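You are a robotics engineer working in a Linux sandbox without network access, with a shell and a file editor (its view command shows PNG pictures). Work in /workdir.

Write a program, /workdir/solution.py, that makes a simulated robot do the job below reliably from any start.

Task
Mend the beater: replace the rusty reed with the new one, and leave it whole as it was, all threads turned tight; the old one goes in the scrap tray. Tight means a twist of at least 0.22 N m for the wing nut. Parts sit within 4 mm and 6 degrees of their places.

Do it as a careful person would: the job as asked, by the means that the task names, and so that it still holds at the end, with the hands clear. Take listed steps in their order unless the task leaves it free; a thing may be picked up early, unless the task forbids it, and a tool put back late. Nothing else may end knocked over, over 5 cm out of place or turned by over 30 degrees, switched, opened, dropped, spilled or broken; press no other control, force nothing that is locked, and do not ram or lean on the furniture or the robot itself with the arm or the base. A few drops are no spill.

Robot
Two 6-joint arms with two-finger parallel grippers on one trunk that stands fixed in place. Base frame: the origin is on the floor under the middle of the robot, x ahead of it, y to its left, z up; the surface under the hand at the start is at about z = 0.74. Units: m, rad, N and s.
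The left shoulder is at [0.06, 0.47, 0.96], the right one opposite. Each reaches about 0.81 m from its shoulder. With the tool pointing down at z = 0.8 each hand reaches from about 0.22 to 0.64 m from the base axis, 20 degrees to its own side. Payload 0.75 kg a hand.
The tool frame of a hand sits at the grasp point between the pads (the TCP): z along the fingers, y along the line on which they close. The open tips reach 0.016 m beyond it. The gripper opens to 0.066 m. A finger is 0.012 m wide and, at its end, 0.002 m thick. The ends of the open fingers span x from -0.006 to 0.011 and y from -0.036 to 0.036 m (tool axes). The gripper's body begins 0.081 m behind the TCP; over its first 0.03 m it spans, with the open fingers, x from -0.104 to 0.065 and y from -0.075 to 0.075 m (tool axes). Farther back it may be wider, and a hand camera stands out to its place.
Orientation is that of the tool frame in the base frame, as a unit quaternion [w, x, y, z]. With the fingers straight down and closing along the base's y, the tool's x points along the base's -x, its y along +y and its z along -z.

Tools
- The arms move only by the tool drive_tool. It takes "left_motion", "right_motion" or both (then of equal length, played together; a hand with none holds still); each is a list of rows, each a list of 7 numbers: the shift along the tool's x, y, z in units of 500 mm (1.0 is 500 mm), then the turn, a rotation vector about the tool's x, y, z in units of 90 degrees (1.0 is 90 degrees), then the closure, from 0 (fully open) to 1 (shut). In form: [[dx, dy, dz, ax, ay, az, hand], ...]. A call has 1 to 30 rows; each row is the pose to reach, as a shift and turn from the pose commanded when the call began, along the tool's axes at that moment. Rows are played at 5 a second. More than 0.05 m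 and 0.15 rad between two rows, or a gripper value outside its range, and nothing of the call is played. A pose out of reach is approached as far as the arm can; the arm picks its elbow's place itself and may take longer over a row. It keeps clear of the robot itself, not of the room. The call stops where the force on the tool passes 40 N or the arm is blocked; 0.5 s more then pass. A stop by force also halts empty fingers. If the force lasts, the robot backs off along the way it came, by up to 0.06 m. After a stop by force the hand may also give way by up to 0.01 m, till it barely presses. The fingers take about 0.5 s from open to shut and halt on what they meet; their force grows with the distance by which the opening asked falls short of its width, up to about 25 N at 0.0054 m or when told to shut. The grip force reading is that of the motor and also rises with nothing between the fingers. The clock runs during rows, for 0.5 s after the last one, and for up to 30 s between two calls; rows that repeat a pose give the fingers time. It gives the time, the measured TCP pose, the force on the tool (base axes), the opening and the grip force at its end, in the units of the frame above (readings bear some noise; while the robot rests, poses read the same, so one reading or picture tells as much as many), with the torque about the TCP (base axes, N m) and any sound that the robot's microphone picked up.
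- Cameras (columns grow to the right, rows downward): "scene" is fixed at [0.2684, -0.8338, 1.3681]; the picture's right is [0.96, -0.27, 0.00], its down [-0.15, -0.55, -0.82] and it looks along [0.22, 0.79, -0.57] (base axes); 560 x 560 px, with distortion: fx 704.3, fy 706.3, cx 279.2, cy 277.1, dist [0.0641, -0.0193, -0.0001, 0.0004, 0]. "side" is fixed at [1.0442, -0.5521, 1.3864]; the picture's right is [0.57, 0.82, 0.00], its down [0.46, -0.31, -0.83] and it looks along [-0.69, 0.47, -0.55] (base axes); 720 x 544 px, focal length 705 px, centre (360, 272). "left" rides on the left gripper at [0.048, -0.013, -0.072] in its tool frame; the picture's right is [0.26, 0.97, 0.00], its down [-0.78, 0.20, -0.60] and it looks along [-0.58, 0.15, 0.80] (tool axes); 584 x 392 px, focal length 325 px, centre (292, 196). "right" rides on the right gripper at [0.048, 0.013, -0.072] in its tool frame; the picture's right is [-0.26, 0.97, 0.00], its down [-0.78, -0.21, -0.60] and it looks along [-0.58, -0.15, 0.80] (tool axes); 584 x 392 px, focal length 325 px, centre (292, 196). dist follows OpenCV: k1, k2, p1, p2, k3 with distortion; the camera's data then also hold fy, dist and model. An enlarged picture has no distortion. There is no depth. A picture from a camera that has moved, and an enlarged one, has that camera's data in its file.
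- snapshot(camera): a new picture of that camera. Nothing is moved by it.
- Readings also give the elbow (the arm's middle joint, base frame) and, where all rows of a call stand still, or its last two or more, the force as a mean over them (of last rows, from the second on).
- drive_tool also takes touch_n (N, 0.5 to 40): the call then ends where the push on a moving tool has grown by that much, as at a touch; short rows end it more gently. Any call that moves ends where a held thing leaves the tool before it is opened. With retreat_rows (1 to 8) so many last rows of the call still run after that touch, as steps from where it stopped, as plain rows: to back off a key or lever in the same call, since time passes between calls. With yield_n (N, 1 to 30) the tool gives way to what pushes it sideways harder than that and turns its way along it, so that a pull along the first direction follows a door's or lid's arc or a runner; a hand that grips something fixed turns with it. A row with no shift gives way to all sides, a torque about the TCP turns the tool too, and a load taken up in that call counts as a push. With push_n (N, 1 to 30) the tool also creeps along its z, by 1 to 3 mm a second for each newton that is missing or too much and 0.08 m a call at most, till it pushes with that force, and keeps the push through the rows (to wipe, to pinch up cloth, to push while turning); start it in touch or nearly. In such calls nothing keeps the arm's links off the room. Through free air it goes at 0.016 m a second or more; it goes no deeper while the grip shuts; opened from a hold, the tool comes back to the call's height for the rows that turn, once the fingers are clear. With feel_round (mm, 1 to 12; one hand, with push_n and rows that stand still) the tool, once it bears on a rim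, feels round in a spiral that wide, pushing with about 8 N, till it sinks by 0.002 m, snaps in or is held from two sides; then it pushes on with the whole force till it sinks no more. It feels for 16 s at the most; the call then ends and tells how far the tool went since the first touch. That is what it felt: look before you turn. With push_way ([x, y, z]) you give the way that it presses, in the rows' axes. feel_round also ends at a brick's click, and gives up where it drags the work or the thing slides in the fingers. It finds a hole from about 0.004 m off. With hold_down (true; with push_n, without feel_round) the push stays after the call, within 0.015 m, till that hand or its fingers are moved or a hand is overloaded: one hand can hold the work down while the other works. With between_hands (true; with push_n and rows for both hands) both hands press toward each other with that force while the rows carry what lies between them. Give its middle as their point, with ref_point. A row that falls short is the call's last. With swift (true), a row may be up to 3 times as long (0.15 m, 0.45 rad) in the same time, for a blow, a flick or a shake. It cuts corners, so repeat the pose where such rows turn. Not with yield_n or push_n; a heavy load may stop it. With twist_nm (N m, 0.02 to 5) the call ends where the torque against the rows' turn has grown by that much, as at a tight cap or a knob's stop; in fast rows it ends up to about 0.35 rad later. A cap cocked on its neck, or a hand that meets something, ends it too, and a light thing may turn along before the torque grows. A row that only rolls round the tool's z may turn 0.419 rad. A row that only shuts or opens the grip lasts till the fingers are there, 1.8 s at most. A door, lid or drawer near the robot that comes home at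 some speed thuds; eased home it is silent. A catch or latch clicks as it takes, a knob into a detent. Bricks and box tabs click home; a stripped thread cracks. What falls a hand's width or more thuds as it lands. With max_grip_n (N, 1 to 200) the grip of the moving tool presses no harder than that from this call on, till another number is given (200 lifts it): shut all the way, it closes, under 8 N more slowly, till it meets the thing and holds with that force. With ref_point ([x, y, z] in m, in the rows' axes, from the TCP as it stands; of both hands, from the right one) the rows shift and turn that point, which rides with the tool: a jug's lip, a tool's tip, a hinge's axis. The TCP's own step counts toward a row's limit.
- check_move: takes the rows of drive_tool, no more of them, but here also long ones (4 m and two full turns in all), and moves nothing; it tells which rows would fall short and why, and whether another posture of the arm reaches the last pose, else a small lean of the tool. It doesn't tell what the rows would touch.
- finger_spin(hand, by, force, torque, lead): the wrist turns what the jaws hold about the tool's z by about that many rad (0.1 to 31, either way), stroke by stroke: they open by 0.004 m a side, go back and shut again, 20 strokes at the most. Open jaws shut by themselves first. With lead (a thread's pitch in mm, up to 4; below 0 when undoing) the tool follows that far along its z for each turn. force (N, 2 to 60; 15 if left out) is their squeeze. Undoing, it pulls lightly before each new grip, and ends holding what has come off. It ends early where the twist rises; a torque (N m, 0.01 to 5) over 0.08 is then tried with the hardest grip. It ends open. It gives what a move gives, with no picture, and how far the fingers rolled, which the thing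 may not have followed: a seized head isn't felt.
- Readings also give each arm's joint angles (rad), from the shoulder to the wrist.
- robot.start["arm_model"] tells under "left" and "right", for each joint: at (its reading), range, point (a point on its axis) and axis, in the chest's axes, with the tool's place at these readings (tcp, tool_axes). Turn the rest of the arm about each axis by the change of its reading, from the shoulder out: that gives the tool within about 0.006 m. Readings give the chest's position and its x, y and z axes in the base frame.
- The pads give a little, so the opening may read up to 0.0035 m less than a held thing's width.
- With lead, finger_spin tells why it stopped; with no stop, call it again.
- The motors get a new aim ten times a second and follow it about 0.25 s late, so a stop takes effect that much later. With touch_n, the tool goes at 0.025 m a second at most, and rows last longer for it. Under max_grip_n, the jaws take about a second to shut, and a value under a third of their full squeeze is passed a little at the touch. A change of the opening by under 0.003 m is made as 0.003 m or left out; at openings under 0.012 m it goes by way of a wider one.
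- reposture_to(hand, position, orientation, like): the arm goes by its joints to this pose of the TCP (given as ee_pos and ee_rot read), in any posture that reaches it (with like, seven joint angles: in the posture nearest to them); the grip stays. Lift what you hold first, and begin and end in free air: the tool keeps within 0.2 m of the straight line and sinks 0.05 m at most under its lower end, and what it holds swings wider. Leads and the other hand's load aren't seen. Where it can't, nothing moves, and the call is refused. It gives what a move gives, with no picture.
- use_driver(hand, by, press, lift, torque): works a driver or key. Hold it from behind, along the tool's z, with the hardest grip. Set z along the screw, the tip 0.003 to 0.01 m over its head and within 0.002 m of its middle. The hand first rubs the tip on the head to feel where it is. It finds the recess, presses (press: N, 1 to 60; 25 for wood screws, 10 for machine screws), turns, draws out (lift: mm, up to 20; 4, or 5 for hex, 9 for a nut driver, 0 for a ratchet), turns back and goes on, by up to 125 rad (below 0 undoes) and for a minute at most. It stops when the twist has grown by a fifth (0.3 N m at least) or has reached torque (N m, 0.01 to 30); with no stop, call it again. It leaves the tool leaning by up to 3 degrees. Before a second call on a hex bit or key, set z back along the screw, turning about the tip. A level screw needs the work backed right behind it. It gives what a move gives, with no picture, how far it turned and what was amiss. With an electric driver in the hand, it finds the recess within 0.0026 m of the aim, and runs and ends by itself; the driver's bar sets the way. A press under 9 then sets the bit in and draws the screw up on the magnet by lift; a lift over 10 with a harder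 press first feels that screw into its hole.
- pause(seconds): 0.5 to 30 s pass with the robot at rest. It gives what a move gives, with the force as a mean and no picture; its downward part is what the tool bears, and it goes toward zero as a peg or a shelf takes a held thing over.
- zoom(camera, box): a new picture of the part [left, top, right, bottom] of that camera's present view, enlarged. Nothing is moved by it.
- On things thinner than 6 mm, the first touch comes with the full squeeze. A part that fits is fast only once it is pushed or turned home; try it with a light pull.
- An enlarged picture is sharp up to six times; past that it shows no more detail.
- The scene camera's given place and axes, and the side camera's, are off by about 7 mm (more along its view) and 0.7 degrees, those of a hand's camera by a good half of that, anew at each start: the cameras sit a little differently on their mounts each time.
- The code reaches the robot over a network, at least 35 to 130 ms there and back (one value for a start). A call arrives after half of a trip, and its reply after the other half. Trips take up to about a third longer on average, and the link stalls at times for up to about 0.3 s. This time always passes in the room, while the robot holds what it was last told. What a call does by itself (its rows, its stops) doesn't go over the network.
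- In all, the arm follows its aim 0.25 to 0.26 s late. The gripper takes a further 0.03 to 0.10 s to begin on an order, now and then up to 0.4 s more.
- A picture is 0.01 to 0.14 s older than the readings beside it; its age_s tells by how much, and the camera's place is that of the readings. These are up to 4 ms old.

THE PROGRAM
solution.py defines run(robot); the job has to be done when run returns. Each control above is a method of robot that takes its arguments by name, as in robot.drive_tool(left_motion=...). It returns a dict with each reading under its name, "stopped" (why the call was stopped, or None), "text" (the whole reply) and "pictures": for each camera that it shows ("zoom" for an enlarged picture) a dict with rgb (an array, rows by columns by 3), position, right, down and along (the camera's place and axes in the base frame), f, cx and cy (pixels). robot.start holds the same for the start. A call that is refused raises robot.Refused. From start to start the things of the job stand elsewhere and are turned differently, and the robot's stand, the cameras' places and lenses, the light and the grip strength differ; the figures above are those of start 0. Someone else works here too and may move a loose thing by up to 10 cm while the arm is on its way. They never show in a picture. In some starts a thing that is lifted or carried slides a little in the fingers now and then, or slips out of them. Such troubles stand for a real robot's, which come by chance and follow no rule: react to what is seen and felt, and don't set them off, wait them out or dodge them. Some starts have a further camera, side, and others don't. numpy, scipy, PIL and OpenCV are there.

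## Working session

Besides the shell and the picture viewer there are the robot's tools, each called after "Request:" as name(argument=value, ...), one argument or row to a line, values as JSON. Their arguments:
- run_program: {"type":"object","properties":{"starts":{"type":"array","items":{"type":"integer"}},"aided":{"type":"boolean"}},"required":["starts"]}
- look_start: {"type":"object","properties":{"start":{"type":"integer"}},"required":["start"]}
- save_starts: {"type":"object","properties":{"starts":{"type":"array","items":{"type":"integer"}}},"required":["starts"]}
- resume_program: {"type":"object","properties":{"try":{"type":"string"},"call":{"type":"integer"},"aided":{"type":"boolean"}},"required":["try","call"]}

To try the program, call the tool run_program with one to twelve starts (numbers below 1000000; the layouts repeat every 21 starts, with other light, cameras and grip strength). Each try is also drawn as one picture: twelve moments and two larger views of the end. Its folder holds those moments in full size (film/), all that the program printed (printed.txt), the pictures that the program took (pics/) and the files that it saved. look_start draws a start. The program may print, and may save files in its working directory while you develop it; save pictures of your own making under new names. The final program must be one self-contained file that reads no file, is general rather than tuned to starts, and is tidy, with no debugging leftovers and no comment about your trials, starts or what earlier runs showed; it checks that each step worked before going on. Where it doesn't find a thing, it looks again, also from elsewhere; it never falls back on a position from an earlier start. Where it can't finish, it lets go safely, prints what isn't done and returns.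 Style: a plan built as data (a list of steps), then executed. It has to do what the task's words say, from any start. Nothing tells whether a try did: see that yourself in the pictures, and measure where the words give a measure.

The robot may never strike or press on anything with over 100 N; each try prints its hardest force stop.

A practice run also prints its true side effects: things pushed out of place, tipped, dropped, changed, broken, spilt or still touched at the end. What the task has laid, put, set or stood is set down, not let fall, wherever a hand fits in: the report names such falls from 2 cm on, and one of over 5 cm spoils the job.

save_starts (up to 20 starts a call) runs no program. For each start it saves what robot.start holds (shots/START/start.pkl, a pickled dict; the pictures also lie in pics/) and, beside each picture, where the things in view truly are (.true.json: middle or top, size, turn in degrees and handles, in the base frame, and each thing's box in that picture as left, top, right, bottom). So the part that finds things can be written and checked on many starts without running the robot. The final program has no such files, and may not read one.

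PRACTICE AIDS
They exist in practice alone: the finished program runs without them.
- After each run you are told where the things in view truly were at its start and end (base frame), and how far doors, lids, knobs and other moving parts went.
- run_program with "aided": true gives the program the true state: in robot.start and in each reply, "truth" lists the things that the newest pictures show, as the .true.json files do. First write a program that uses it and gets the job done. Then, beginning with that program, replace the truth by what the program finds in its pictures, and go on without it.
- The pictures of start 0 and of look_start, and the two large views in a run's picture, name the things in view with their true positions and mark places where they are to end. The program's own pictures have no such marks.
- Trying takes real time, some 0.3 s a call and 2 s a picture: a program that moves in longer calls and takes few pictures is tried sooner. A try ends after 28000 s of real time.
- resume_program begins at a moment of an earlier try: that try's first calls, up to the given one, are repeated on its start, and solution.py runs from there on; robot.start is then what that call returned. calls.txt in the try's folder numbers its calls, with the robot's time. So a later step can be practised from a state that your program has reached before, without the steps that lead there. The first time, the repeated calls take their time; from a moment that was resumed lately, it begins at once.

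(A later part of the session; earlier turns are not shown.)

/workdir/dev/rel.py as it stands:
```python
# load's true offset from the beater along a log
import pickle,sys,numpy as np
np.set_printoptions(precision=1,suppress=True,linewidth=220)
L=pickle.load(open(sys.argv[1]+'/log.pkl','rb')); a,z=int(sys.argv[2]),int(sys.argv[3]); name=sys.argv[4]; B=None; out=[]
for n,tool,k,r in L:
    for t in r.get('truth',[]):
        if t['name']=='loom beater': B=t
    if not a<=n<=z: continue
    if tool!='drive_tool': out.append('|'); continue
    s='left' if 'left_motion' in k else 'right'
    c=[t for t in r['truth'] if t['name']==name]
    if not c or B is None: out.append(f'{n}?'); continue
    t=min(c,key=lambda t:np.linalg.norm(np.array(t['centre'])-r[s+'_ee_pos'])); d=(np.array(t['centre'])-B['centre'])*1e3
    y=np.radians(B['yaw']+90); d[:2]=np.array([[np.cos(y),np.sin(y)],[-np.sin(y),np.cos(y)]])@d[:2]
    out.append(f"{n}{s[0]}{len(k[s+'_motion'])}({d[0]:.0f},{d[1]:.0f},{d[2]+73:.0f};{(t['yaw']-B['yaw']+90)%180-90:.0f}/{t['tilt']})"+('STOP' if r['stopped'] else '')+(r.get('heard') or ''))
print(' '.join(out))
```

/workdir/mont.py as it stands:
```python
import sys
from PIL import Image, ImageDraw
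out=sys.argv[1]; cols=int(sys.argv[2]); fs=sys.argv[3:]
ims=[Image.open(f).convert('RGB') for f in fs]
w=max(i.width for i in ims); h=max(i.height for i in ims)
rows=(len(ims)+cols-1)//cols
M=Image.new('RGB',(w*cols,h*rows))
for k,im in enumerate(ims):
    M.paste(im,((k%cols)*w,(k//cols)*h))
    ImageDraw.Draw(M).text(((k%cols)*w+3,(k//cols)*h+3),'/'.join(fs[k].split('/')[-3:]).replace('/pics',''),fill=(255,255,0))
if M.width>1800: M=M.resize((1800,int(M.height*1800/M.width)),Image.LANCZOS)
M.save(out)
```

Request:
run_program(
  starts=[0,2,3,4,7,9,14,18],
  aided=true,
)

```text
start 0: the program ran to its end; ended at 1214 s after 474 calls; force stops 0; side effects: none; picture: runs/020_start0/film.png
truly, at the start (base frame, m): new reed middle [0.488, -0.389, 0.795], turned -9.0 degrees; reed cap middle [0.51, -0.155, 0.863], turned -90.0 degrees; wing nut middle [0.51, -0.026, 0.885], turned -90.0 degrees; wing nut middle [0.51, -0.284, 0.885], turned -90.0 degrees; rusty reed middle [0.51, -0.155, 0.815], turned -90.0 degrees; scrap top [0.507, 0.128, 0.744], turned -93.0 degrees; scrap tray middle [0.507, 0.128, 0.752], turned -93.0 degrees; star knob middle [0.49, 0.28, 0.75], turned -90.0 degrees; wick pin middle [0.591, 0.291, 0.811], turned -90.0 degrees; loom beater middle [0.51, -0.155, 0.813], turned -90.0 degrees; wick pin middle [0.591, 0.339, 0.811], turned -90.0 degrees; star knob middle [0.49, 0.35, 0.75], turned -90.0 degrees; wick bar middle [0.37, 0.385, 0.746], turned -90.0 degrees; pin block middle [0.59, 0.315, 0.762], turned -90.0 degrees
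truly, at the end (base frame, m): new reed middle [0.496, -0.141, 0.815], turned -89.0 degrees; reed cap middle [0.497, -0.141, 0.863], turned -89.0 degrees; wing nut middle [0.493, -0.013, 0.885], turned 61.0 degrees; wing nut middle [0.499, -0.27, 0.885], turned -133.0 degrees; rusty reed middle [0.51, 0.141, 0.75], turned -3.0 degrees; scrap top [0.507, 0.128, 0.744], turned -93.0 degrees; wick bar middle [0.37, 0.385, 0.746], turned -90.0 degrees; wick pin middle [0.591, 0.339, 0.811], turned -90.0 degrees; wick pin middle [0.591, 0.291, 0.811], turned -90.0 degrees; star knob middle [0.49, 0.35, 0.75], turned -90.0 degrees; reed block middle [0.488, -0.389, 0.754], turned -99.0 degrees; star knob middle [0.49, 0.28, 0.75], turned -90.0 degrees; mould base middle [0.485, 0.525, 0.806], turned -90.0 degrees
DONE

start 2: the program ran to its end; ended at 1680 s after 471 calls; force stops 0; side effects: rd beater was pushed out of place; picture: runs/020_start2/film.png
truly, at the start (base frame, m): new reed middle [0.542, -0.35, 0.795], turned -6.0 degrees; reed cap middle [0.46, -0.105, 0.863], turned -90.0 degrees; wing nut middle [0.46, 0.024, 0.885], turned -90.0 degrees; wing nut middle [0.46, -0.234, 0.885], turned -90.0 degrees; rusty reed middle [0.46, -0.105, 0.815], turned -90.0 degrees; scrap top [0.464, 0.159, 0.744], turned -78.0 degrees; scrap tray middle [0.464, 0.159, 0.752], turned -78.0 degrees; loom beater middle [0.46, -0.105, 0.813], turned -90.0 degrees; wick pin middle [0.541, 0.341, 0.811], turned -90.0 degrees; star knob middle [0.44, 0.33, 0.75], turned -90.0 degrees; wick pin middle [0.541, 0.389, 0.811], turned -90.0 degrees; star knob middle [0.44, 0.4, 0.75], turned -90.0 degrees; pin block middle [0.54, 0.365, 0.762], turned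 -90.0 degrees; beater leaflet middle [0.738, -0.054, 0.873], turned -87.0 degrees
truly, at the end (base frame, m): new reed middle [0.362, -0.114, 0.815], turned 85.0 degrees; reed cap middle [0.362, -0.114, 0.863], turned -95.0 degrees; wing nut middle [0.308, 0.167, 0.75], turned -86.0 degrees; wing nut middle [0.352, -0.243, 0.885], turned 178.0 degrees; rusty reed middle [0.464, 0.172, 0.75], turned 13.0 degrees; scrap top [0.465, 0.158, 0.744], turned -77.0 degrees; loom beater middle [0.362, -0.115, 0.813], turned -95.0 degrees; scrap tray middle [0.465, 0.158, 0.752], turned -77.0 degrees
Trying to set the new reed in the frame: the beater does not show.
Trying to set the new reed in the frame: the beater does not show.
Trying to set the new reed in the frame: the beater does not show.
Trying to screw the left nut on tight: the left nut has been moved.
Trying to screw the left nut on tight: the left nut is not where it was.
Trying to screw the left nut on tight: the left nut is not to be found.
Trying to screw the left nut on tight: the left nut is not to be found.
Trying to screw the left nut on tight: the left nut is not to be found.
FAILED 11

start 3: the program ran to its end; ended at 1442 s after 559 calls; force stops 0; side effects: none; picture: runs/020_start3/film.png
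truly, at the start (base frame, m): new reed middle [0.408, -0.177, 0.795], turned -18.0 degrees; reed cap middle [0.46, 0.045, 0.863], turned -90.0 degrees; wing nut middle [0.46, 0.174, 0.885], turned -90.0 degrees; wing nut middle [0.46, -0.084, 0.885], turned -90.0 degrees; rusty reed middle [0.46, 0.045, 0.815], turned -90.0 degrees; scrap top [0.472, 0.305, 0.744], turned -81.0 degrees; reed block middle [0.408, -0.177, 0.754], turned -108.0 degrees; loom beater middle [0.46, 0.045, 0.813], turned -90.0 degrees; scrap tray middle [0.472, 0.305, 0.752], turned -81.0 degrees
truly, at the end (base frame, m): new reed middle [0.454, 0.043, 0.815], turned -91.0 degrees; reed cap middle [0.455, 0.042, 0.863], turned -91.0 degrees; wing nut middle [0.457, 0.172, 0.885], turned 96.0 degrees; wing nut middle [0.452, -0.086, 0.885], turned -119.0 degrees; rusty reed middle [0.475, 0.319, 0.75], turned 9.0 degrees; scrap top [0.472, 0.305, 0.744], turned -81.0 degrees; wick pin middle [0.541, 0.491, 0.811], turned -90.0 degrees; wick pin middle [0.541, 0.539, 0.811], turned -90.0 degrees; star knob middle [0.44, 0.48, 0.75], turned -90.0 degrees; scrap tray middle [0.472, 0.305, 0.752], turned -81.0 degrees; wick bar middle [0.32, 0.585, 0.746], turned -90.0 degrees; star knob middle [0.44, 0.55, 0.75], turned -90.0 degrees; reed block middle [0.408, -0.177, 0.754], turned -108.0 degrees; pin block middle [0.54, 0.515, 0.762], turned -90.0 degrees
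Trying to lay the rusty reed in the tray: the beater is not where it was.
Trying to set the new reed in the frame: the beater does not show.
Trying to set the new reed in the frame: the beater does not show.
Trying to set the new reed in the frame: the beater does not show.
Trying to set the new reed in the frame: the beater does not show.
Trying to put the cap back: the cap has been moved.
Trying to screw the left nut on tight: the beater does not show.
Trying to put the beater back in its place: the beater did not get to its place.
DONE

start 4: the program ran to its end; ended at 696 s after 289 calls; force stops 5, the hardest at 58 N; side effects: rd beater was pushed out of place; rd new is still touched; picture: runs/020_start4/film.png
truly, at the start (base frame, m): new reed middle [0.463, -0.26, 0.795], turned -2.0 degrees; reed cap middle [0.46, -0.055, 0.863], turned -90.0 degrees; wing nut middle [0.46, 0.074, 0.885], turned -90.0 degrees; wing nut middle [0.46, -0.184, 0.885], turned -90.0 degrees; rusty reed middle [0.46, -0.055, 0.815], turned -90.0 degrees; scrap top [0.4, 0.225, 0.744], turned -73.0 degrees; reed block middle [0.463, -0.26, 0.754], turned -92.0 degrees; loom beater middle [0.46, -0.055, 0.813], turned -90.0 degrees; scrap tray middle [0.4, 0.225, 0.752], turned -73.0 degrees; wick pin middle [0.541, 0.391, 0.811], turned -90.0 degrees; star knob middle [0.44, 0.38, 0.75], turned -90.0 degrees; wick pin middle [0.541, 0.439, 0.811], turned -90.0 degrees; star knob middle [0.44, 0.45, 0.75], turned -90.0 degrees; beater leaflet middle [0.744, -0.028, 0.873], turned -99.0 degrees; pin block middle [0.54, 0.415, 0.762], turned -90.0 degrees
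truly, at the end (base frame, m): new reed middle [0.201, -0.199, 0.822], turned 79.0 degrees; reed cap middle [0.272, -0.05, 0.752], turned -93.0 degrees; wing nut middle [0.47, 0.137, 0.75], turned -2.0 degrees; wing nut middle [0.471, -0.162, 0.75], turned 90.0 degrees; rusty reed middle [0.397, 0.238, 0.75], turned -163.0 degrees; scrap top [0.4, 0.225, 0.744], turned -73.0 degrees; loom beater middle [0.366, -0.054, 0.813], turned -97.0 degrees; reed block middle [0.463, -0.26, 0.754], turned -92.0 degrees; scrap tray middle [0.4, 0.225, 0.752], turned -73.0 degrees; star knob middle [0.44, 0.38, 0.75], turned -90.0 degrees
Trying to set the new reed in the frame: the right arm cannot go straight there.
Trying to set the new reed in the frame: no arm can take the new reed to the frame.
Trying to set the new reed in the frame: no arm can take the new reed to the frame.
Trying to set the new reed in the frame: no arm can take the new reed to the frame.
Trying to set the new reed in the frame: no arm can take the new reed to the frame.
FAILED 8

start 7: the program ran to its end; ended at 712 s after 228 calls; force stops 0; side effects: rd old is still touched; picture: runs/020_start7/film.png
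truly, at the start (base frame, m): new reed middle [0.406, -0.181, 0.795], turned 19.0 degrees; reed cap middle [0.41, 0.045, 0.863], turned -90.0 degrees; wing nut middle [0.41, 0.174, 0.885], turned -90.0 degrees; wing nut middle [0.41, -0.084, 0.885], turned -90.0 degrees; rusty reed middle [0.41, 0.045, 0.815], turned -90.0 degrees; scrap top [0.419, 0.336, 0.744], turned -70.0 degrees; reed block middle [0.406, -0.181, 0.754], turned -71.0 degrees; loom beater middle [0.41, 0.045, 0.813], turned -90.0 degrees; scrap tray middle [0.419, 0.336, 0.752], turned -70.0 degrees; beater leaflet middle [0.699, 0.104, 0.873], turned -93.0 degrees
truly, at the end (base frame, m): new reed middle [0.406, -0.181, 0.795], turned 19.0 degrees; reed cap middle [0.309, 0.044, 0.752], turned -91.0 degrees; wing nut middle [0.488, 0.232, 0.75], turned -90.0 degrees; wing nut middle [0.263, -0.129, 0.75], turned 135.0 degrees; rusty reed middle [0.415, 0.372, 0.825], turned 20.0 degrees; scrap top [0.419, 0.336, 0.744], turned -70.0 degrees; scrap tray middle [0.419, 0.336, 0.752], turned -70.0 degrees; wick pin middle [0.491, 0.491, 0.811], turned -90.0 degrees; star knob middle [0.39, 0.48, 0.75], turned -90.0 degrees; pin block middle [0.49, 0.515, 0.762], turned -90.0 degrees; wick pin middle [0.491, 0.539, 0.811], turned -90.0 degrees; star knob middle [0.39, 0.55, 0.75], turned -90.0 degrees; loom beater middle [0.412, 0.043, 0.813], turned -92.0 degrees; wick bar middle [0.27, 0.585, 0.746], turned -90.0 degrees; mould base middle [0.385, 0.725, 0.806], turned -90.0 degrees; beater leaflet middle [0.699, 0.104, 0.873], turned -93.0 degrees
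Trying to lay the rusty reed in the tray: the scrap tray is not where it was.
Trying to lay the rusty reed in the tray: the scrap tray is not where it was.
Trying to lay the rusty reed in the tray: the scrap tray is not where it was.
Trying to lay the rusty reed in the tray: the scrap tray is not where it was.
Trying to lay the rusty reed in the tray: the scrap tray is not where it was.
FAILED 7

start 9: the program ran to its end; ended at 1149 s after 398 calls; force stops 0; side effects: rd beater was pushed out of place; rd new is still touched; picture: runs/020_start9/film.png
truly, at the start (base frame, m): new reed middle [0.402, -0.4, 0.795], turned 2.0 degrees; reed cap middle [0.46, -0.155, 0.863], turned -90.0 degrees; wing nut middle [0.46, -0.026, 0.885], turned -90.0 degrees; wing nut middle [0.46, -0.284, 0.885], turned -90.0 degrees; rusty reed middle [0.46, -0.155, 0.815], turned -90.0 degrees; scrap top [0.415, 0.11, 0.744], turned -102.0 degrees; scrap tray middle [0.415, 0.11, 0.752], turned -102.0 degrees; loom beater middle [0.46, -0.155, 0.813], turned -90.0 degrees; reed block middle [0.402, -0.4, 0.754], turned -88.0 degrees; star knob middle [0.44, 0.28, 0.75], turned -90.0 degrees; wick pin middle [0.541, 0.291, 0.811], turned -90.0 degrees
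truly, at the end (base frame, m): new reed middle [0.312, -0.151, 0.919], turned -73.0 degrees; reed cap middle [0.467, -0.136, 0.752], turned -73.0 degrees; wing nut middle [0.257, -0.174, 0.75], turned -136.0 degrees; wing nut middle [0.273, -0.218, 0.75], turned 44.0 degrees; rusty reed middle [0.414, 0.122, 0.75], turned -13.0 degrees; scrap top [0.415, 0.11, 0.744], turned -102.0 degrees; loom beater middle [0.357, -0.138, 0.813], turned -73.0 degrees; reed block middle [0.402, -0.4, 0.754], turned -89.0 degrees; scrap tray middle [0.415, 0.11, 0.752], turned -102.0 degrees; wick pin middle [0.541, 0.339, 0.811], turned -90.0 degrees; wick bar middle [0.32, 0.385, 0.746], turned -90.0 degrees; wick pin middle [0.541, 0.291, 0.811], turned -90.0 degrees; star knob middle [0.44, 0.35, 0.75], turned -90.0 degrees; star knob middle [0.44, 0.28, 0.75], turned -90.0 degrees; pin block middle [0.54, 0.315, 0.762], turned -90.0 degrees
Trying to set the new reed in the frame: the beater does not show.
Trying to set the new reed in the frame: the beater does not show.
Trying to set the new reed in the frame: the beater does not show.
Trying to set the new reed in the frame: the new reed does not sit in its place.
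Trying to set the new reed in the frame: the beater does not show.
FAILED 8

start 14: the program ran to its end; ended at 878 s after 283 calls; force stops 1, the hardest at 48 N; side effects: rd beater was pushed out of place; picture: runs/020_start14/film.png
truly, at the start (base frame, m): new reed middle [0.459, -0.36, 0.795], turned -2.0 degrees; reed cap middle [0.56, -0.155, 0.863], turned -90.0 degrees; wing nut middle [0.56, -0.026, 0.885], turned -90.0 degrees; wing nut middle [0.56, -0.284, 0.885], turned -90.0 degrees; rusty reed middle [0.56, -0.155, 0.815], turned -90.0 degrees; scrap top [0.516, 0.128, 0.744], turned -71.0 degrees; scrap tray middle [0.516, 0.128, 0.752], turned -71.0 degrees; star knob middle [0.54, 0.28, 0.75], turned -90.0 degrees; wick pin middle [0.641, 0.291, 0.811], turned -90.0 degrees; loom beater middle [0.56, -0.155, 0.813], turned -90.0 degrees; wick bar middle [0.42, 0.385, 0.746], turned -90.0 degrees; star knob middle [0.54, 0.35, 0.75], turned -90.0 degrees; wick pin middle [0.641, 0.339, 0.811], turned -90.0 degrees; reed block middle [0.459, -0.36, 0.754], turned -92.0 degrees
truly, at the end (base frame, m): new reed middle [0.459, -0.36, 0.795], turned -2.0 degrees; reed cap middle [0.494, -0.161, 0.752], turned -109.0 degrees; wing nut middle [0.541, -0.208, 0.75], turned 91.0 degrees; wing nut middle [0.511, -0.269, 0.75], turned 88.0 degrees; rusty reed middle [0.415, 0.089, 0.766], turned 13.0 degrees; scrap top [0.554, 0.169, 0.744], turned -75.0 degrees; scrap tray middle [0.554, 0.169, 0.752], turned -75.0 degrees; star knob middle [0.54, 0.28, 0.75], turned -90.0 degrees; wick pin middle [0.641, 0.291, 0.811], turned -90.0 degrees; star knob middle [0.54, 0.35, 0.75], turned -90.0 degrees; wick pin middle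 [0.641, 0.339, 0.811], turned -90.0 degrees; pin block middle [0.64, 0.315, 0.762], turned -90.0 degrees; loom beater middle [0.427, -0.078, 0.813], turned -126.0 degrees; wick bar middle [0.42, 0.385, 0.746], turned -90.0 degrees; reed block middle [0.459, -0.36, 0.754], turned -92.0 degrees; mould base middle [0.535, 0.525, 0.806], turned -90.0 degrees
Trying to lay the rusty reed in the tray: the left arm was stopped: stopped in row 21 (left hand): the force on the tool passed its limit at 48 N (the readings are from after the stop); the commanded pose is now the measured one.
Trying to lay the rusty reed in the tray: the rusty reed is not where it was.
Trying to lay the rusty reed in the tray: the rusty reed is not where it was.
Trying to lay the rusty reed in the tray: the rusty reed has been moved.
Trying to lay the rusty reed in the tray: the rusty reed has been moved.
FAILED 7

start 18: the program ran to its end; ended at 1960 s after 435 calls; force stops 0; side effects: none; picture: runs/020_start18/film.png
truly, at the start (base frame, m): new reed middle [0.367, -0.22, 0.795], turned 2.0 degrees; reed cap middle [0.41, -0.005, 0.863], turned -90.0 degrees; wing nut middle [0.41, 0.124, 0.885], turned -90.0 degrees; wing nut middle [0.41, -0.134, 0.885], turned -90.0 degrees; rusty reed middle [0.41, -0.005, 0.815], turned -90.0 degrees; scrap top [0.428, 0.286, 0.744], turned -89.0 degrees; reed block middle [0.367, -0.22, 0.754], turned -88.0 degrees; loom beater middle [0.41, -0.005, 0.813], turned -90.0 degrees; scrap tray middle [0.428, 0.286, 0.752], turned -89.0 degrees; wick pin middle [0.491, 0.441, 0.811], turned -90.0 degrees; beater leaflet middle [0.644, -0.021, 0.873], turned -96.0 degrees; star knob middle [0.39, 0.43, 0.75], turned -90.0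 degrees; wick pin middle [0.491, 0.489, 0.811], turned -90.0 degrees
truly, at the end (base frame, m): new reed middle [0.406, -0.006, 0.815], turned 90.0 degrees; reed cap middle [0.407, -0.006, 0.863], turned -89.0 degrees; wing nut middle [0.349, 0.182, 0.75], turned -1.0 degrees; wing nut middle [0.405, -0.123, 0.885], turned -149.0 degrees; rusty reed middle [0.428, 0.298, 0.75], turned 2.0 degrees; scrap top [0.428, 0.286, 0.744], turned -88.0 degrees; loom beater middle [0.406, -0.007, 0.813], turned -90.0 degrees; reed block middle [0.367, -0.22, 0.754], turned -88.0 degrees; beater leaflet middle [0.644, -0.021, 0.873], turned -96.0 degrees; scrap tray middle [0.428, 0.286, 0.752], turned -88.0 degrees
Trying to screw the right nut on tight: the right arm was stopped: stopped in row 7 (right hand): the held thing left the tool; the commanded pose is now the measured one.
Trying to screw the right nut on tight: the right nut is not to be found.
Trying to screw the right nut on tight: the right nut is not to be found.
Trying to screw the right nut on tight: the right nut is not to be found.
Trying to screw the right nut on tight: the right nut is not to be found.
FAILED 10
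```

```bash
cd /workdir; for s in 0 2 3 4 7 9 14 18; do echo "== $s"; grep -E "TROUBLE|STOP|^\[" runs/020_start$s/trace.txt | grep -v "torque grew" | grep -v " stroke " | sed -E 's/^\[([0-9]+)\].* call ([0-9]+) t ([0-9]+)/[\1]\2/; s/TROUBLE//; s/drive_tool stopped in//; s/the commanded.*//' | cut -c1-130 | tr '\n' ' ' | cut -c1-1100; echo; done
```

```text
== 0
[0]0 [1]22 [2]28 [3]34 [4]52 [5]120 [6]171 [7]190 [8]213 [9]254 [10]288 [11]370 [12]455 [13]473 

== 2
[0]0 [1]24 [2]30 [3]38 [4]56 [5]109 [6]166 [7]187 [8]209 223  ('the beater does not show',) run>carry_out>fit_reed>fit>watch 227  ('the beater does not show',) run>carry_out>fit_reed>fit>watch 231  ('the beater does not show',) run>carry_out>fit_reed>fit>watch [9]270 [10]309 [11]410 413  ('the left nut has been moved',) screw_on>take_for_frame>lift_out>reach_for>confirm 418  ('the left nut is not where it was',) screw_on>take_for_frame>lift_out>reach_for>confirm 435  ('the left nut is not to be found',) run>carry_out>_recover>recover>find 453  ('the left nut is not to be found',) run>carry_out>_recover>recover>find 471  ('the left nut is not to be found',) run>carry_out>_recover>recover>find 

== 3
[0]0 [1]25 [2]33 [3]39 [4]54 [5]119 [6]170 [7]188 194  ('the beater is not where it was',) carry_out>scrap_reed>lift_out>reach_for>confirm [8]219 234  ('the beater does not show',) run>carry_out>fit_reed>fit>watch 238  ('the beater does not show',) run>carry_out>fit_reed>fit>watch 242  ('the beater does not show',) run>carry_out>fit_reed>fit>watch 246  ('the beater does not show',) run>carry_out>fit_reed>fit>watch [9]292 297  ('the cap has been moved',) fit_cap>take_for_frame>lift_out>reach_for>confirm [10]330 [11]425 443  ('the beater does not show',) fit>insert>g>align>watch 524 STOP  row 3 (left hand): the held thing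 left the tool;  [12]528 541  ('the beater did not get to its place',) <module>>run>carry_out>return_beater>slide [13]558 

== 4
[0]0 [1]25 [2]31 [3]37 [4]50 [5]113 [6]183 [7]200 [8]223 263 STOP  row 2 (right hand): the force on the tool passed its limit at 40 N (the reading  265 STOP  row 2 (right hand): the force on the tool passed its limit at 40 N (the reading  270 STOP  row 3 (right hand): the force on the tool passed its limit at 58 N (the reading  271 STOP  row 3 (right hand): the force on the tool passed its limit at 40 N (the reading  274 STOP  row 3 (right hand): the force on the tool passed its limit at 40 N (the reading  280  ('the right arm cannot go straight there',) fit_reed>fit>insert>lower>line 283  ('no arm can take the new reed to the frame',) <module>>run>carry_out>fit_reed>take_for_frame 285  ('no arm can take the new reed to the frame',) <module>>run>carry_out>fit_reed>take_for_frame 287  ('no arm can take the new reed to the frame',) <module>>run>carry_out>fit_reed>take_for_frame 289  ('no arm can take the new reed to the frame',) <module>>run>carry_out>fit_reed>take_for_frame 

== 7
[0]0 [1]25 [2]31 [3]37 [4]37 [5]100 [6]165 [7]186 202  ('the scrap tray is not where it was',) <module>>run>carry_out>scrap_reed>confirm 207  ('the scrap tray is not where it was',) <module>>run>carry_out>scrap_reed>confirm 214  ('the scrap tray is not where it was',) <module>>run>carry_out>scrap_reed>confirm 219  ('the scrap tray is not where it was',) <module>>run>carry_out>scrap_reed>confirm 228  ('the scrap tray is not where it was',) <module>>run>carry_out>scrap_reed>confirm 

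== 9
[0]0 [1]25 [2]31 [3]37 [4]50 [5]114 [6]177 [7]193 [8]212 243  ('the beater does not show',) fit>insert>g>align>watch 277  ('the beater does not show',) fit>insert>g>align>watch 299  ('the beater does not show',) fit>insert>g>align>watch 382  ('the new reed does not sit in its place',) <module>>run>carry_out>fit_reed>fit 398  ('the beater does not show',) run>carry_out>fit_reed>fit>watch 

== 14
[0]0 [1]21 [2]27 [3]35 [4]53 [5]116 [6]183 [7]201 218 STOP  row 21 (left hand): the force on the tool passed its limit at 48 N (the reading  218  ('the left arm was stopped: stopped in row 21 (left hand): the force on the tool passed its limit at 48 N (the readings are f 236  ('the rusty reed is not where it was',) carry_out>scrap_reed>lift_out>reach_for>confirm 260  ('the rusty reed is not where it was',) carry_out>scrap_reed>lift_out>reach_for>confirm 278  ('the rusty reed has been moved',) carry_out>scrap_reed>lift_out>reach_for>confirm 283  ('the rusty reed has been moved',) carry_out>scrap_reed>lift_out>reach_for>confirm 

== 18
[0]0 [1]25 [2]31 [3]37 [4]37 [5]103 [6]174 [7]191 [8]211 [9]255 [10]311 359 STOP  row 7 (right hand): the held thing left the tool;  359  ('the right arm was stopped: stopped in row 7 (right hand): the held thing left the tool;  378  ('the right nut is not to be found',) run>carry_out>_recover>recover>find 397  ('the right nut is not to be found',) run>carry_out>_recover>recover>find 416  ('the right nut is not to be found',) run>carry_out>_recover>recover>find 435  ('the right nut is not to be found',) run>carry_out>_recover>recover>find 
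```

```bash
cd /workdir/runs; grep -E "see022[3-9]|see023[1-5]" 020_start2/sees.txt | cut -c1-150; grep -E "see0(234|238|250|443|194)" 020_start3/sees.txt| cut -c1-150;  grep -E "see0(24[0-3]|27[5-7]|29[7-9]|398)" 020_start9/sees.txt| cut -c1-150; cd ..; python mont.py /tmp/m.png 3 $(ls runs/020_start2/see0223*.jpg runs/020_start3/see0234*.jpg runs/020_start3/see0194*.jpg runs/020_start9/see0398*.jpg runs/020_start3/see044[23]*.jpg runs/020_start9/see024[23]*.jpg | head -9)
```

```text
see0223_086 right beater ok=False n=49 share=0.78 surprise=0.3 moved=[-0.15  0.25  0.27  0.04 -0.02 -0.13] prior=[1.7  1.79 0.67 0.16 0.15 0.49] 0.9s
see0223_087 right new reed ok=True n=45 share=1.00 surprise=0.2 moved=[ 0.2  -0.16  3.32 -0.15 -0.24 -0.23] prior=[2.03 8.25 9.03 6.14 2.06 2.07] 0.6s
see0227_088 right beater ok=False n=49 share=0.57 surprise=0.2 moved=[ 0.6   0.02  0.18  0.   -0.07  0.01] prior=[1.22 1.27 0.66 0.16 0.15 0.24] 0.3s
see0227_089 right new reed ok=True n=45 share=1.00 surprise=0.1 moved=[-0.09  0.27  0.1   0.3   0.04  0.06] prior=[0.51 6.5  1.53 2.54 0.48 0.59] 0.6s
see0231_090 right beater ok=False n=48 share=0.56 surprise=0.1 moved=[ 0.35  0.06  0.12  0.01 -0.04 -0.03] prior=[1.21 1.26 0.66 0.16 0.15 0.24] 0.3s
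see0231_091 right new reed ok=True n=45 share=1.00 surprise=0.1 moved=[ 0.08 -0.03  0.03 -0.01 -0.06 -0.04] prior=[0.53 6.31 1.18 1.95 0.46 0.5 ] 0.6s
see0235_092 right beater ok=True n=28 share=1.00 surprise=0.4 moved=[ 0.72  0.03  0.22  0.01 -0.08  0.  ] prior=[1.21 1.27 0.66 0.16 0.15 0.24] 0.1s
see0235_093 right new reed ok=True n=45 share=1.00 surprise=0.0 moved=[-0.08  0.06  0.01  0.07  0.05  0.03] prior=[0.5  6.25 1.01 1.66 0.44 0.46] 0.6s
see0194_075 left  beater ok=False n=152 share=0.48 surprise=2.6 moved=[ 0.48  0.44  0.29  0.03 -0.06  0.03] prior=[0.49 0.66 0.45 0.13 0.11 0.1 ] 0.1s
see0234_091 right beater ok=False n=0 share=0.00 surprise=0.5 moved=[ 1.06 -0.03  0.1   0.   -0.05 -0.21] prior=[1.79 1.88 0.87 0.16 0.17 0.5 ] 0.5s
see0234_092 right new reed ok=True n=61 share=0.98 surprise=0.2 moved=[-0.13  0.04 -0.16  0.01  0.09  0.02] prior=[0.48 1.77 1.08 0.94 0.49 0.48] 0.6s
see0238_093 right new reed ok=True n=61 share=1.00 surprise=0.0 moved=[-0.03  0.08 -0.01  0.07  0.01  0.03] prior=[0.48 1.73 0.88 0.81 0.45 0.43] 0.7s
see0250_098 right beater ok=True n=27 share=1.00 surprise=0.3 moved=[ 1.72 -0.16  0.01 -0.   -0.01  0.95] prior=[5.17 5.16 0.87 0.16 0.17 2.01] 0.6s
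see0250_099 right new reed ok=True n=61 share=1.00 surprise=0.2 moved=[ 0.2   0.01  0.05  0.02 -0.15  0.01] prior=[0.48 1.73 0.69 0.7  0.44 0.4 ] 0.6s
see0443_212 right beater+cap ok=False n=116 share=0.72 surprise=0.7 moved=[ 1.18  0.43  1.82  0.09 -0.21 -0.1 ] prior=[3.37 3.42 2.8  0.44 0.47 0.44] 
see0240_098 left  beater ok=True n=172 share=0.91 surprise=0.9 moved=[-0.17  0.04 -0.13  0.05 -0.03  0.06] prior=[0.64 0.55 0.34 0.1  0.15 0.22] 0.1s
see0240_099 left  new reed ok=True n=90 share=0.96 surprise=0.4 moved=[-0.19  0.19 -0.02 -0.05 -0.05 -0.14] prior=[0.52 0.79 0.43 0.39 0.25 0.33] 0.1s
see0242_100 right beater ok=False n=47 share=0.74 surprise=0.3 moved=[ 0.37  0.21  0.19  0.03 -0.05 -0.01] prior=[0.91 1.16 0.51 0.14 0.13 0.27] 0.3s
see0242_101 right new reed ok=True n=38 share=1.00 surprise=0.1 moved=[-0.08 -0.01 -0.    0.    0.04  0.03] prior=[0.51 0.93 0.48 0.43 0.43 0.38] 0.5s
see0243_102 left  beater ok=False n=205 share=0.74 surprise=11.9 moved=[-16.94  -3.67  -0.02  -0.01  -0.    -0.12] prior=[5.05 5.03 0.33 0.09 0.13 2.0
see0276_125 right beater ok=False n=53 share=0.57 surprise=0.3 moved=[ 0.33  0.14  0.15  0.02 -0.04  0.08] prior=[0.9  1.18 0.52 0.14 0.13 0.26] 0.3s
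see0276_126 right new reed ok=True n=39 share=1.00 surprise=0.4 moved=[-0.07  0.16  0.98  0.1   0.14 -0.1 ] prior=[0.95 2.36 1.87 1.25 0.69 0.64] 0.5s
see0277_127 left  beater ok=False n=126 share=0.72 surprise=0.2 moved=[-0.12 -0.08  0.04 -0.01  0.    0.07] prior=[0.6  0.55 0.27 0.06 0.07 0.22] 0.1s
see0298_142 right beater ok=False n=53 share=0.64 surprise=0.2 moved=[ 0.21  0.13  0.16  0.02 -0.04  0.51] prior=[5.08 5.14 0.51 0.14 0.13 2.02] 0.8s
see0298_143 right new reed ok=True n=49 share=0.98 surprise=12.4 moved=[-5.12 -5.8   8.55 -4.92  4.87  0.9 ] prior=[3.2  8.06 9.01 5.78 2.65 2.05] 0.6
see0299_144 left  beater ok=False n=126 share=0.73 surprise=0.1 moved=[-0.25  0.02  0.03 -0.01  0.01  0.09] prior=[1.18 1.14 0.29 0.06 0.08 0.46] 1.2s
see0398_215 right beater ok=False n=40 share=0.57 surprise=0.1 moved=[ 0.15  0.05  0.03  0.   -0.01  0.01] prior=[0.76 1.44 0.47 0.13 0.11 0.33] 0.2s
see0398_216 right new reed ok=True n=38 share=1.00 surprise=0.2 moved=[-0.06 -0.28  0.17 -0.26 -0.06 -0.  ] prior=[0.65 1.58 0.82 1.4  0.67 0.6 ] 0.5s
```

View /tmp/m.png

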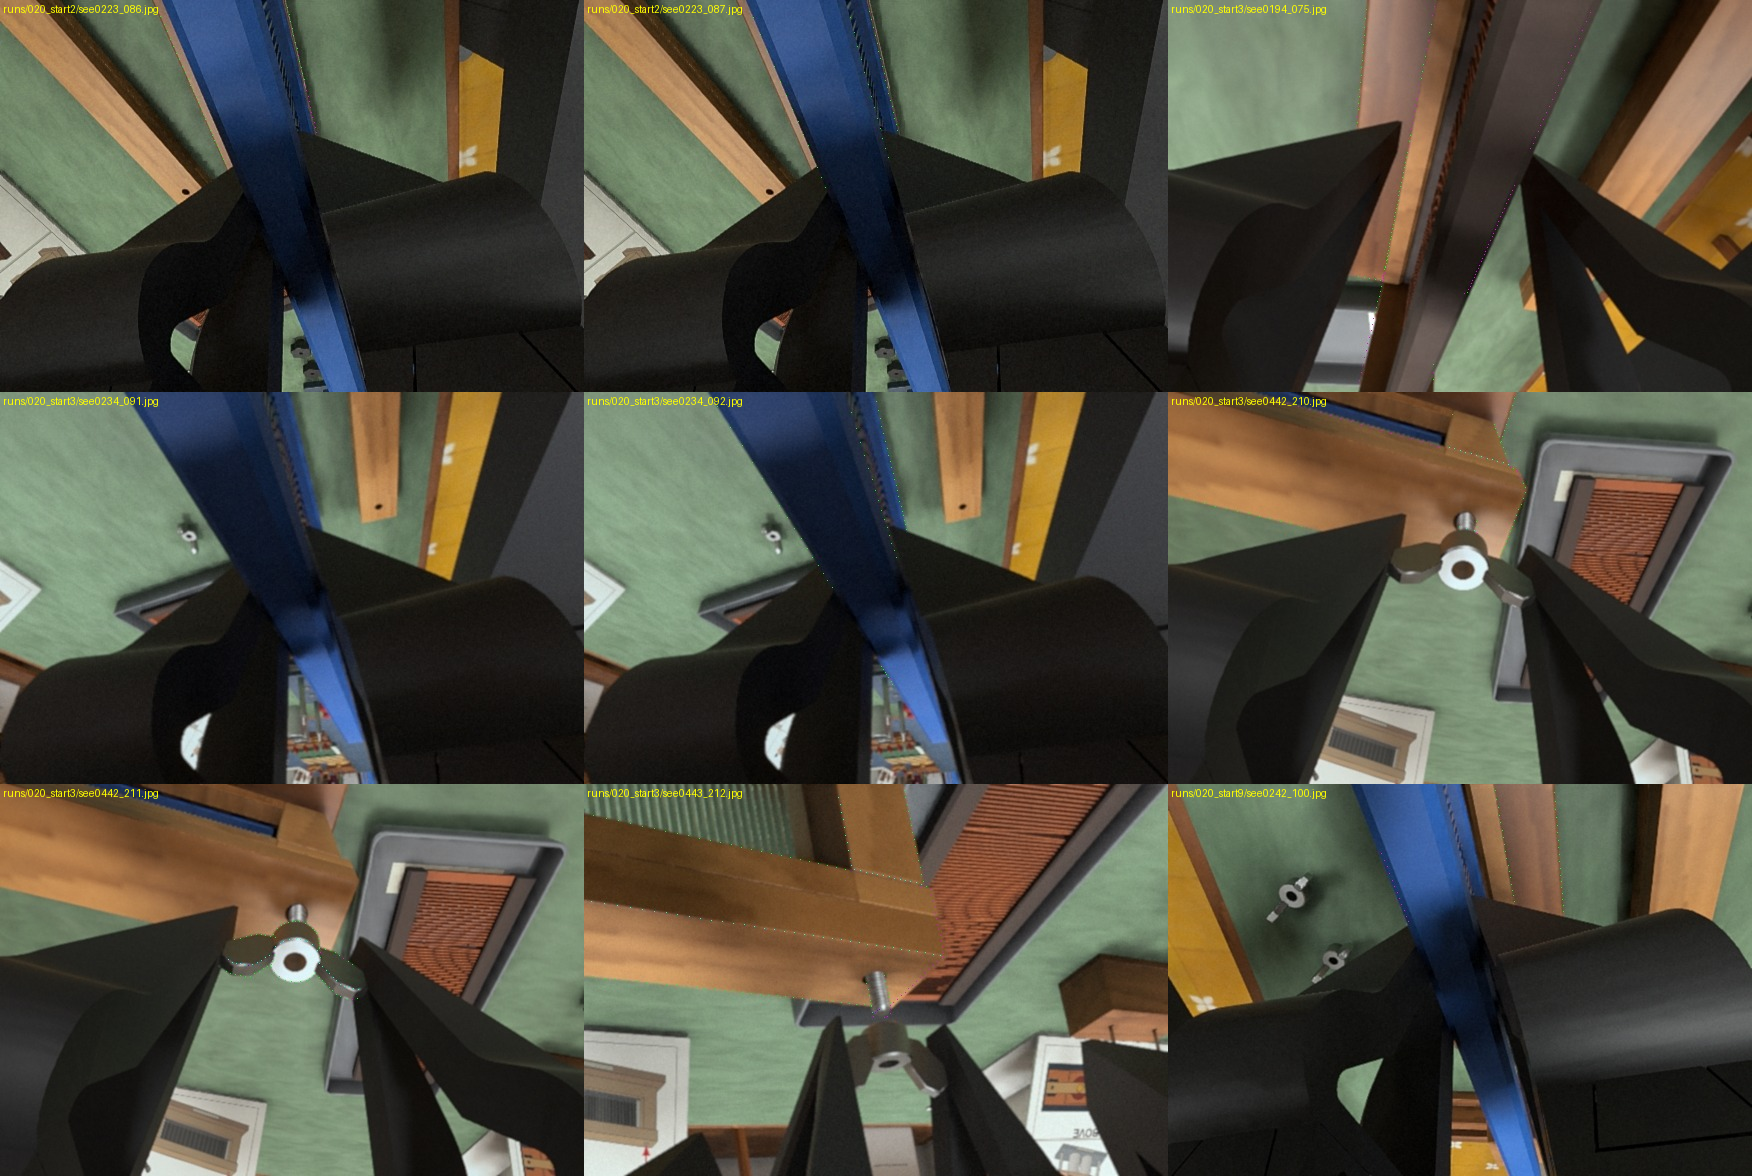

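```bash
cd /workdir; python mont.py /tmp/m.png 2 runs/020_start9/see0240_098.jpg runs/020_start9/see0243_102.jpg runs/020_start9/see0277_127.jpg runs/020_start9/see0299_144.jpg; python dev/rel.py runs/020_start9 225 385 'new reed'; grep -E " align " runs/020_start9/trace.txt | cut -c1-70
```

```text
| 226r26(-44,-3,180;0/1) | 228r8(0,-2,164;1/1) 229l24(1,-2,163;1/1) 230r2(3,-2,161;0/1) | | 233r9(1,-0,157;1/1) 234r9(-0,-1,156;1/1) 235r9(1,-1,157;1/0) | | 238r6(-0,-1,145;1/0) | | 241r13(0,0,91;1/1) | | 244l3(-1,-1,88;1/1) 245l7(-1,-1,88;1/1) 246r14(-2,-0,161;1/1) | 248r3(-44,1,179;0/0) | 250r8(-2,4,163;0/0) 251l7(-2,4,164;0/0) 252r2(1,2,159;0/0) | | 255r9(1,1,161;-1/0) 256r9(2,2,159;0/0) | | 259r9(-0,2,162;0/0) 260r9(2,2,161;0/1) 261r9(1,3,161;0/0) 262r9(1,2,162;0/0) | | 265r9(2,3,161;0/1) 266r9(2,3,161;0/1) 267r9(1,2,160;0/1) 268r9(1,1,159;-1/1) 269r9(-0,2,160;0/1) | | 272r6(-0,2,150;0/1) | | 275r13(2,3,95;0/1) | | 278l3(1,2,93;0/1) 279l7(1,2,93;0/1) 280r14(-0,3,164;0/1) | 282r3(-43,3,182;0/0) | 284r8(-3,2,164;1/1) 285l3(-3,2,164;1/1) 286r2(2,2,161;0/1) | | 289r9(3,0,160;0/0) 290r9(0,0,157;0/1) 291r9(0,0,160;0/1) | | 294r6(1,1,149;0/1) | | 297r13(2,3,93;0/1) | | 300l3(1,2,91;0/1) 301l7(1,2,90;0/1) 302r13(-0,2,158;0/1) | 304r4(-42,2,176;-1/7) | 306r8(3,6,157;0/6) 307l16(4,6,157;0/6) 308r2(5,4,155;-1/6) | | 311r9(4,-5,158;0/1) 312r9(1,-2,157;0/2) | | 315r9(3,1,162;0/1) 316r9(2,2,161;0/2) 317r9(2,3,159;0/2) 318r9(3,1,162;0/2) 319r9(2,2,162;0/2) | | 322r9(2,1,161;0/1) 323r9(1,1,160;0/1) | | 326r9(2,3,160;1/1) 327r9(4,3,163;0/1) 328r9(2,4,162;0/1) 329r6(2,4,153;1/1) | | 332r3(0,1,160;0/1) | | 335r9(3,-11,154;0/2) 336r9(2,-11,154;0/2) 337r9(1,-11,152;-1/2) 338r9(2,-10,152;-1/2) 339r9(2,-11,153;-1/2) | | 342r9(7,-12,157;-1/2) 343r9(2,1,160;0/1) 344r9(2,2,161;0/1) | | 347r6(2,3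,151;0/1) | | 350r13(3,2,96;0/1) | | 353r2(1,2,90;0/1) 354r2(1,2,90;0/1) 355r2(2,3,94;0/0) 356r2(1,2,95;0/0) | | 359r2(2,3,94;0/1) 360r2(1,2,94;-1/1) 361r2(1,2,93;-1/1) 362r2(-0,2,92;-1/1) | | 365r2(-0,2,89;0/1) 366r2(-2,2,87;0/1) 367r2(-1,2,88;0/1) 368r2(-2,2,90;0/2) | | 371r2(-4,2,89;0/1) 372r2(-2,-1,88;0/1) 373r2(-2,-1,88;0/1) 374r2(-2,-1,88;0/1) 375r6(1,-1,79;0/0) | | 378r3(2,-2,76;0/2) 379r3(-0,-1,75;0/0) 380r7(-0,-1,75;0/0) | | 383l3(-0,-1,75;0/0) 384l7(-0,-1,75;0/0) 385r3(-0,-1,75;0/0)
237 align [ 0.06 -0.22  1.1   0.32 -0.22  0.03]
271 align [-1.47  0.22 -1.03 -1.55  0.22 -0.11]
293 align [-0.41 -0.4  -1.36 -0.67 -0.4  -0.32]
328 align [ 0.09  0.7   1.03 -0.08  0.7   0.43]
346 align [0.45 0.79 1.14 0.5  0.79 0.54]
374 align [-3.86  3.37  1.63 -1.34  3.39 -0.27]
```

View /tmp/m.png

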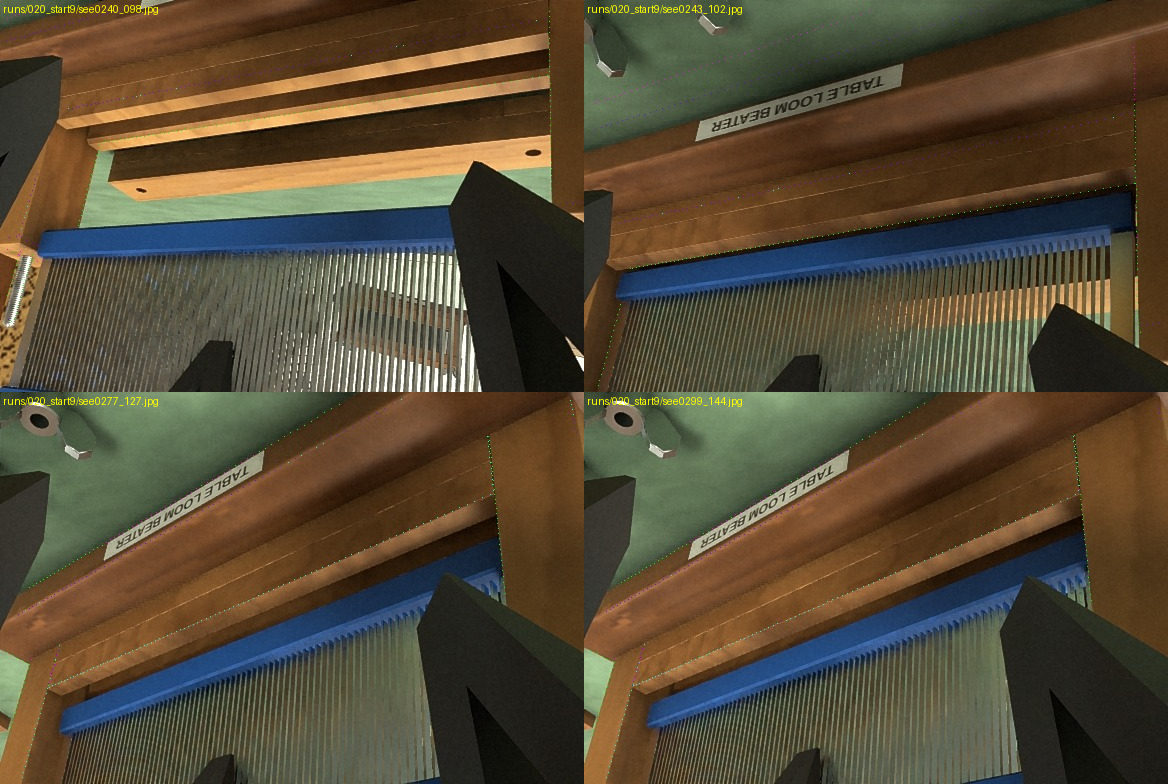

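```bash
cd /workdir; grep -E "see0(30[3-9]|31[0-4]|33[0-4]|34[01]|369|370|37[67]|38[12])" runs/020_start9/sees.txt | sed 's/surprise/s/; s/prior=.*//; s/  */ /g' | cut -c4-125; python mont.py /tmp/m.png 3 $(ls runs/020_start9/see0310*.jpg | tail -1) $(ls runs/020_start9/see0334*.jpg | tail -1) $(ls runs/020_start9/see0382*.jpg | tail -1)
```

```text
0305_145 right beater ok=True n=39 share=1.00 s=2.0 moved=[ 1.71 0.54 0.25 0.02 -0.09 0.39] 
0305_146 right new reed ok=True n=49 share=1.00 s=0.3 moved=[-0.4 0.67 -0.43 0.8 0.27 -0.28] 
0309_147 right beater ok=False n=35 share=0.51 s=0.6 moved=[-0.68 -0.28 -0.14 -0.03 0.05 0.12] 
0309_148 right new reed ok=True n=49 share=0.96 s=0.1 moved=[-0.25 0.42 -0.28 0.45 0.16 -0.17] 
0310_149 left beater ok=True n=250 share=0.95 s=5.1 moved=[ 1.62 -3.09 4.08 -0.25 -0.05 0.08] 
0310_150 left new reed ok=True n=52 share=0.97 s=10.9 moved=[ 3.9 10.02 -3.69 4.23 -4.23 -0.43] 
0313_151 right beater ok=True n=38 share=1.00 s=0.7 moved=[ 0.88 0.26 -0.03 0.01 -0.03 0.05] 
0313_152 right new reed ok=True n=39 share=0.95 s=1.5 moved=[ 2.51 -1.45 -6.86 -0.99 -2.11 0.06] 
0314_153 left beater ok=True n=236 share=0.94 s=3.2 moved=[-0.38 0.35 -0.52 0.04 0.06 0.06] 
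0314_154 left new reed ok=True n=55 share=0.88 s=2.5 moved=[ 1.28 -3.47 2.48 1.26 0.36 0.03] 
0330_163 right beater ok=True n=37 share=1.00 s=0.4 moved=[-0.35 -0.15 -0.18 -0.02 0.05 -0.02] 
0330_164 right new reed ok=True n=38 share=0.95 s=0.6 moved=[ 0.37 0.24 -0.07 0.26 -0.31 0.16] 
0331_165 left beater ok=True n=240 share=0.93 s=0.2 moved=[ 0.14 -0.05 -0.03 0. 0. 0. ] 
0331_166 left new reed ok=True n=50 share=0.81 s=6.2 moved=[-0.76 3.26 1.15 1.48 0.74 -0.15] 
0333_167 right beater ok=True n=39 share=1.00 s=0.2 moved=[ 0.29 0.05 -0.07 -0. 0. 0.01] 
0333_168 right new reed ok=True n=47 share=0.98 s=16.9 moved=[-7.14 -3.3 9.22 -2.8 6.75 0.46] 
0334_169 left beater ok=True n=211 share=0.91 s=0.3 moved=[-0.15 -0.07 -0.02 0.01 -0. -0.02] 
0334_170 left new reed ok=True n=59 share=0.78 s=17.4 moved=[-1.44 24.49 1.39 5.48 -4.58 0.4 ] 
0340_171 right beater ok=True n=39 share=1.00 s=0.8 moved=[-0.51 -0.16 -0.2 -0.02 0.07 -0.14] 
0340_172 right new reed ok=True n=40 share=1.00 s=3.2 moved=[ 3.76 -4.48 -12.46 -1.48 -2.61 -1.01] 
0341_173 left beater ok=True n=239 share=0.93 s=26.2 moved=[ 1.76 -5.56 0.41 -0.03 -0.04 -0.32] 
0341_174 left new reed ok=True n=55 share=0.93 s=11.6 moved=[ 4.14 -13.77 2.7 0.87 0.62 -0.02] 
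0369_195 right beater ok=True n=35 share=0.91 s=0.1 moved=[ 0.1 0.06 0.08 0.01 -0.02 0.2 ] 
0369_196 right new reed ok=True n=40 share=0.97 s=0.2 moved=[ 0. 0.1 0.12 0.07 -0.05 0.04] 
0370_197 left beater ok=True n=249 share=0.90 s=0.8 moved=[-1.03 2.93 0.11 -0.02 -0. -0.14] 
0370_198 left new reed ok=True n=80 share=0.98 s=1.9 moved=[-2.27 7.79 3.14 0.28 -0.22 0.08] 
0376_199 right beater ok=True n=34 share=1.00 s=0.2 moved=[-0.36 -0.04 0.13 0.02 -0.02 0.49] 
0376_200 right new reed ok=True n=47 share=0.74 s=1.4 moved=[-2.1 -0.8 -1.14 -1.25 1.98 -0.08] 
0377_201 left beater ok=True n=245 share=0.90 s=2.7 moved=[ 0.39 0.38 0.26 -0.01 -0.02 -0.47] 
0377_202 left new reed ok=True n=40 share=0.98 s=1.1 moved=[ 0.32 -1.51 -1.45 0.55 -0.04 0.29] 
0381_203 right beater ok=True n=174 share=0.63 s=1.9 moved=[-0.14 -1.19 -0.39 -0.16 0.05 0.11] 
0381_204 right new reed ok=True n=104 share=0.99 s=10.2 moved=[-2.78 1.22 -1.17 1.73 -3.34 1.15] 
0382_205 left beater ok=True n=245 share=0.89 s=0.4 moved=[ 0.05 -0.02 0.14 -0.01 -0.01 -0.01] 
0382_206 left new reed ok=True n=34 share=0.67 s=1.0 moved=[-0.65 1.16 1.08 -0.02 0.41 -0.07] 
```

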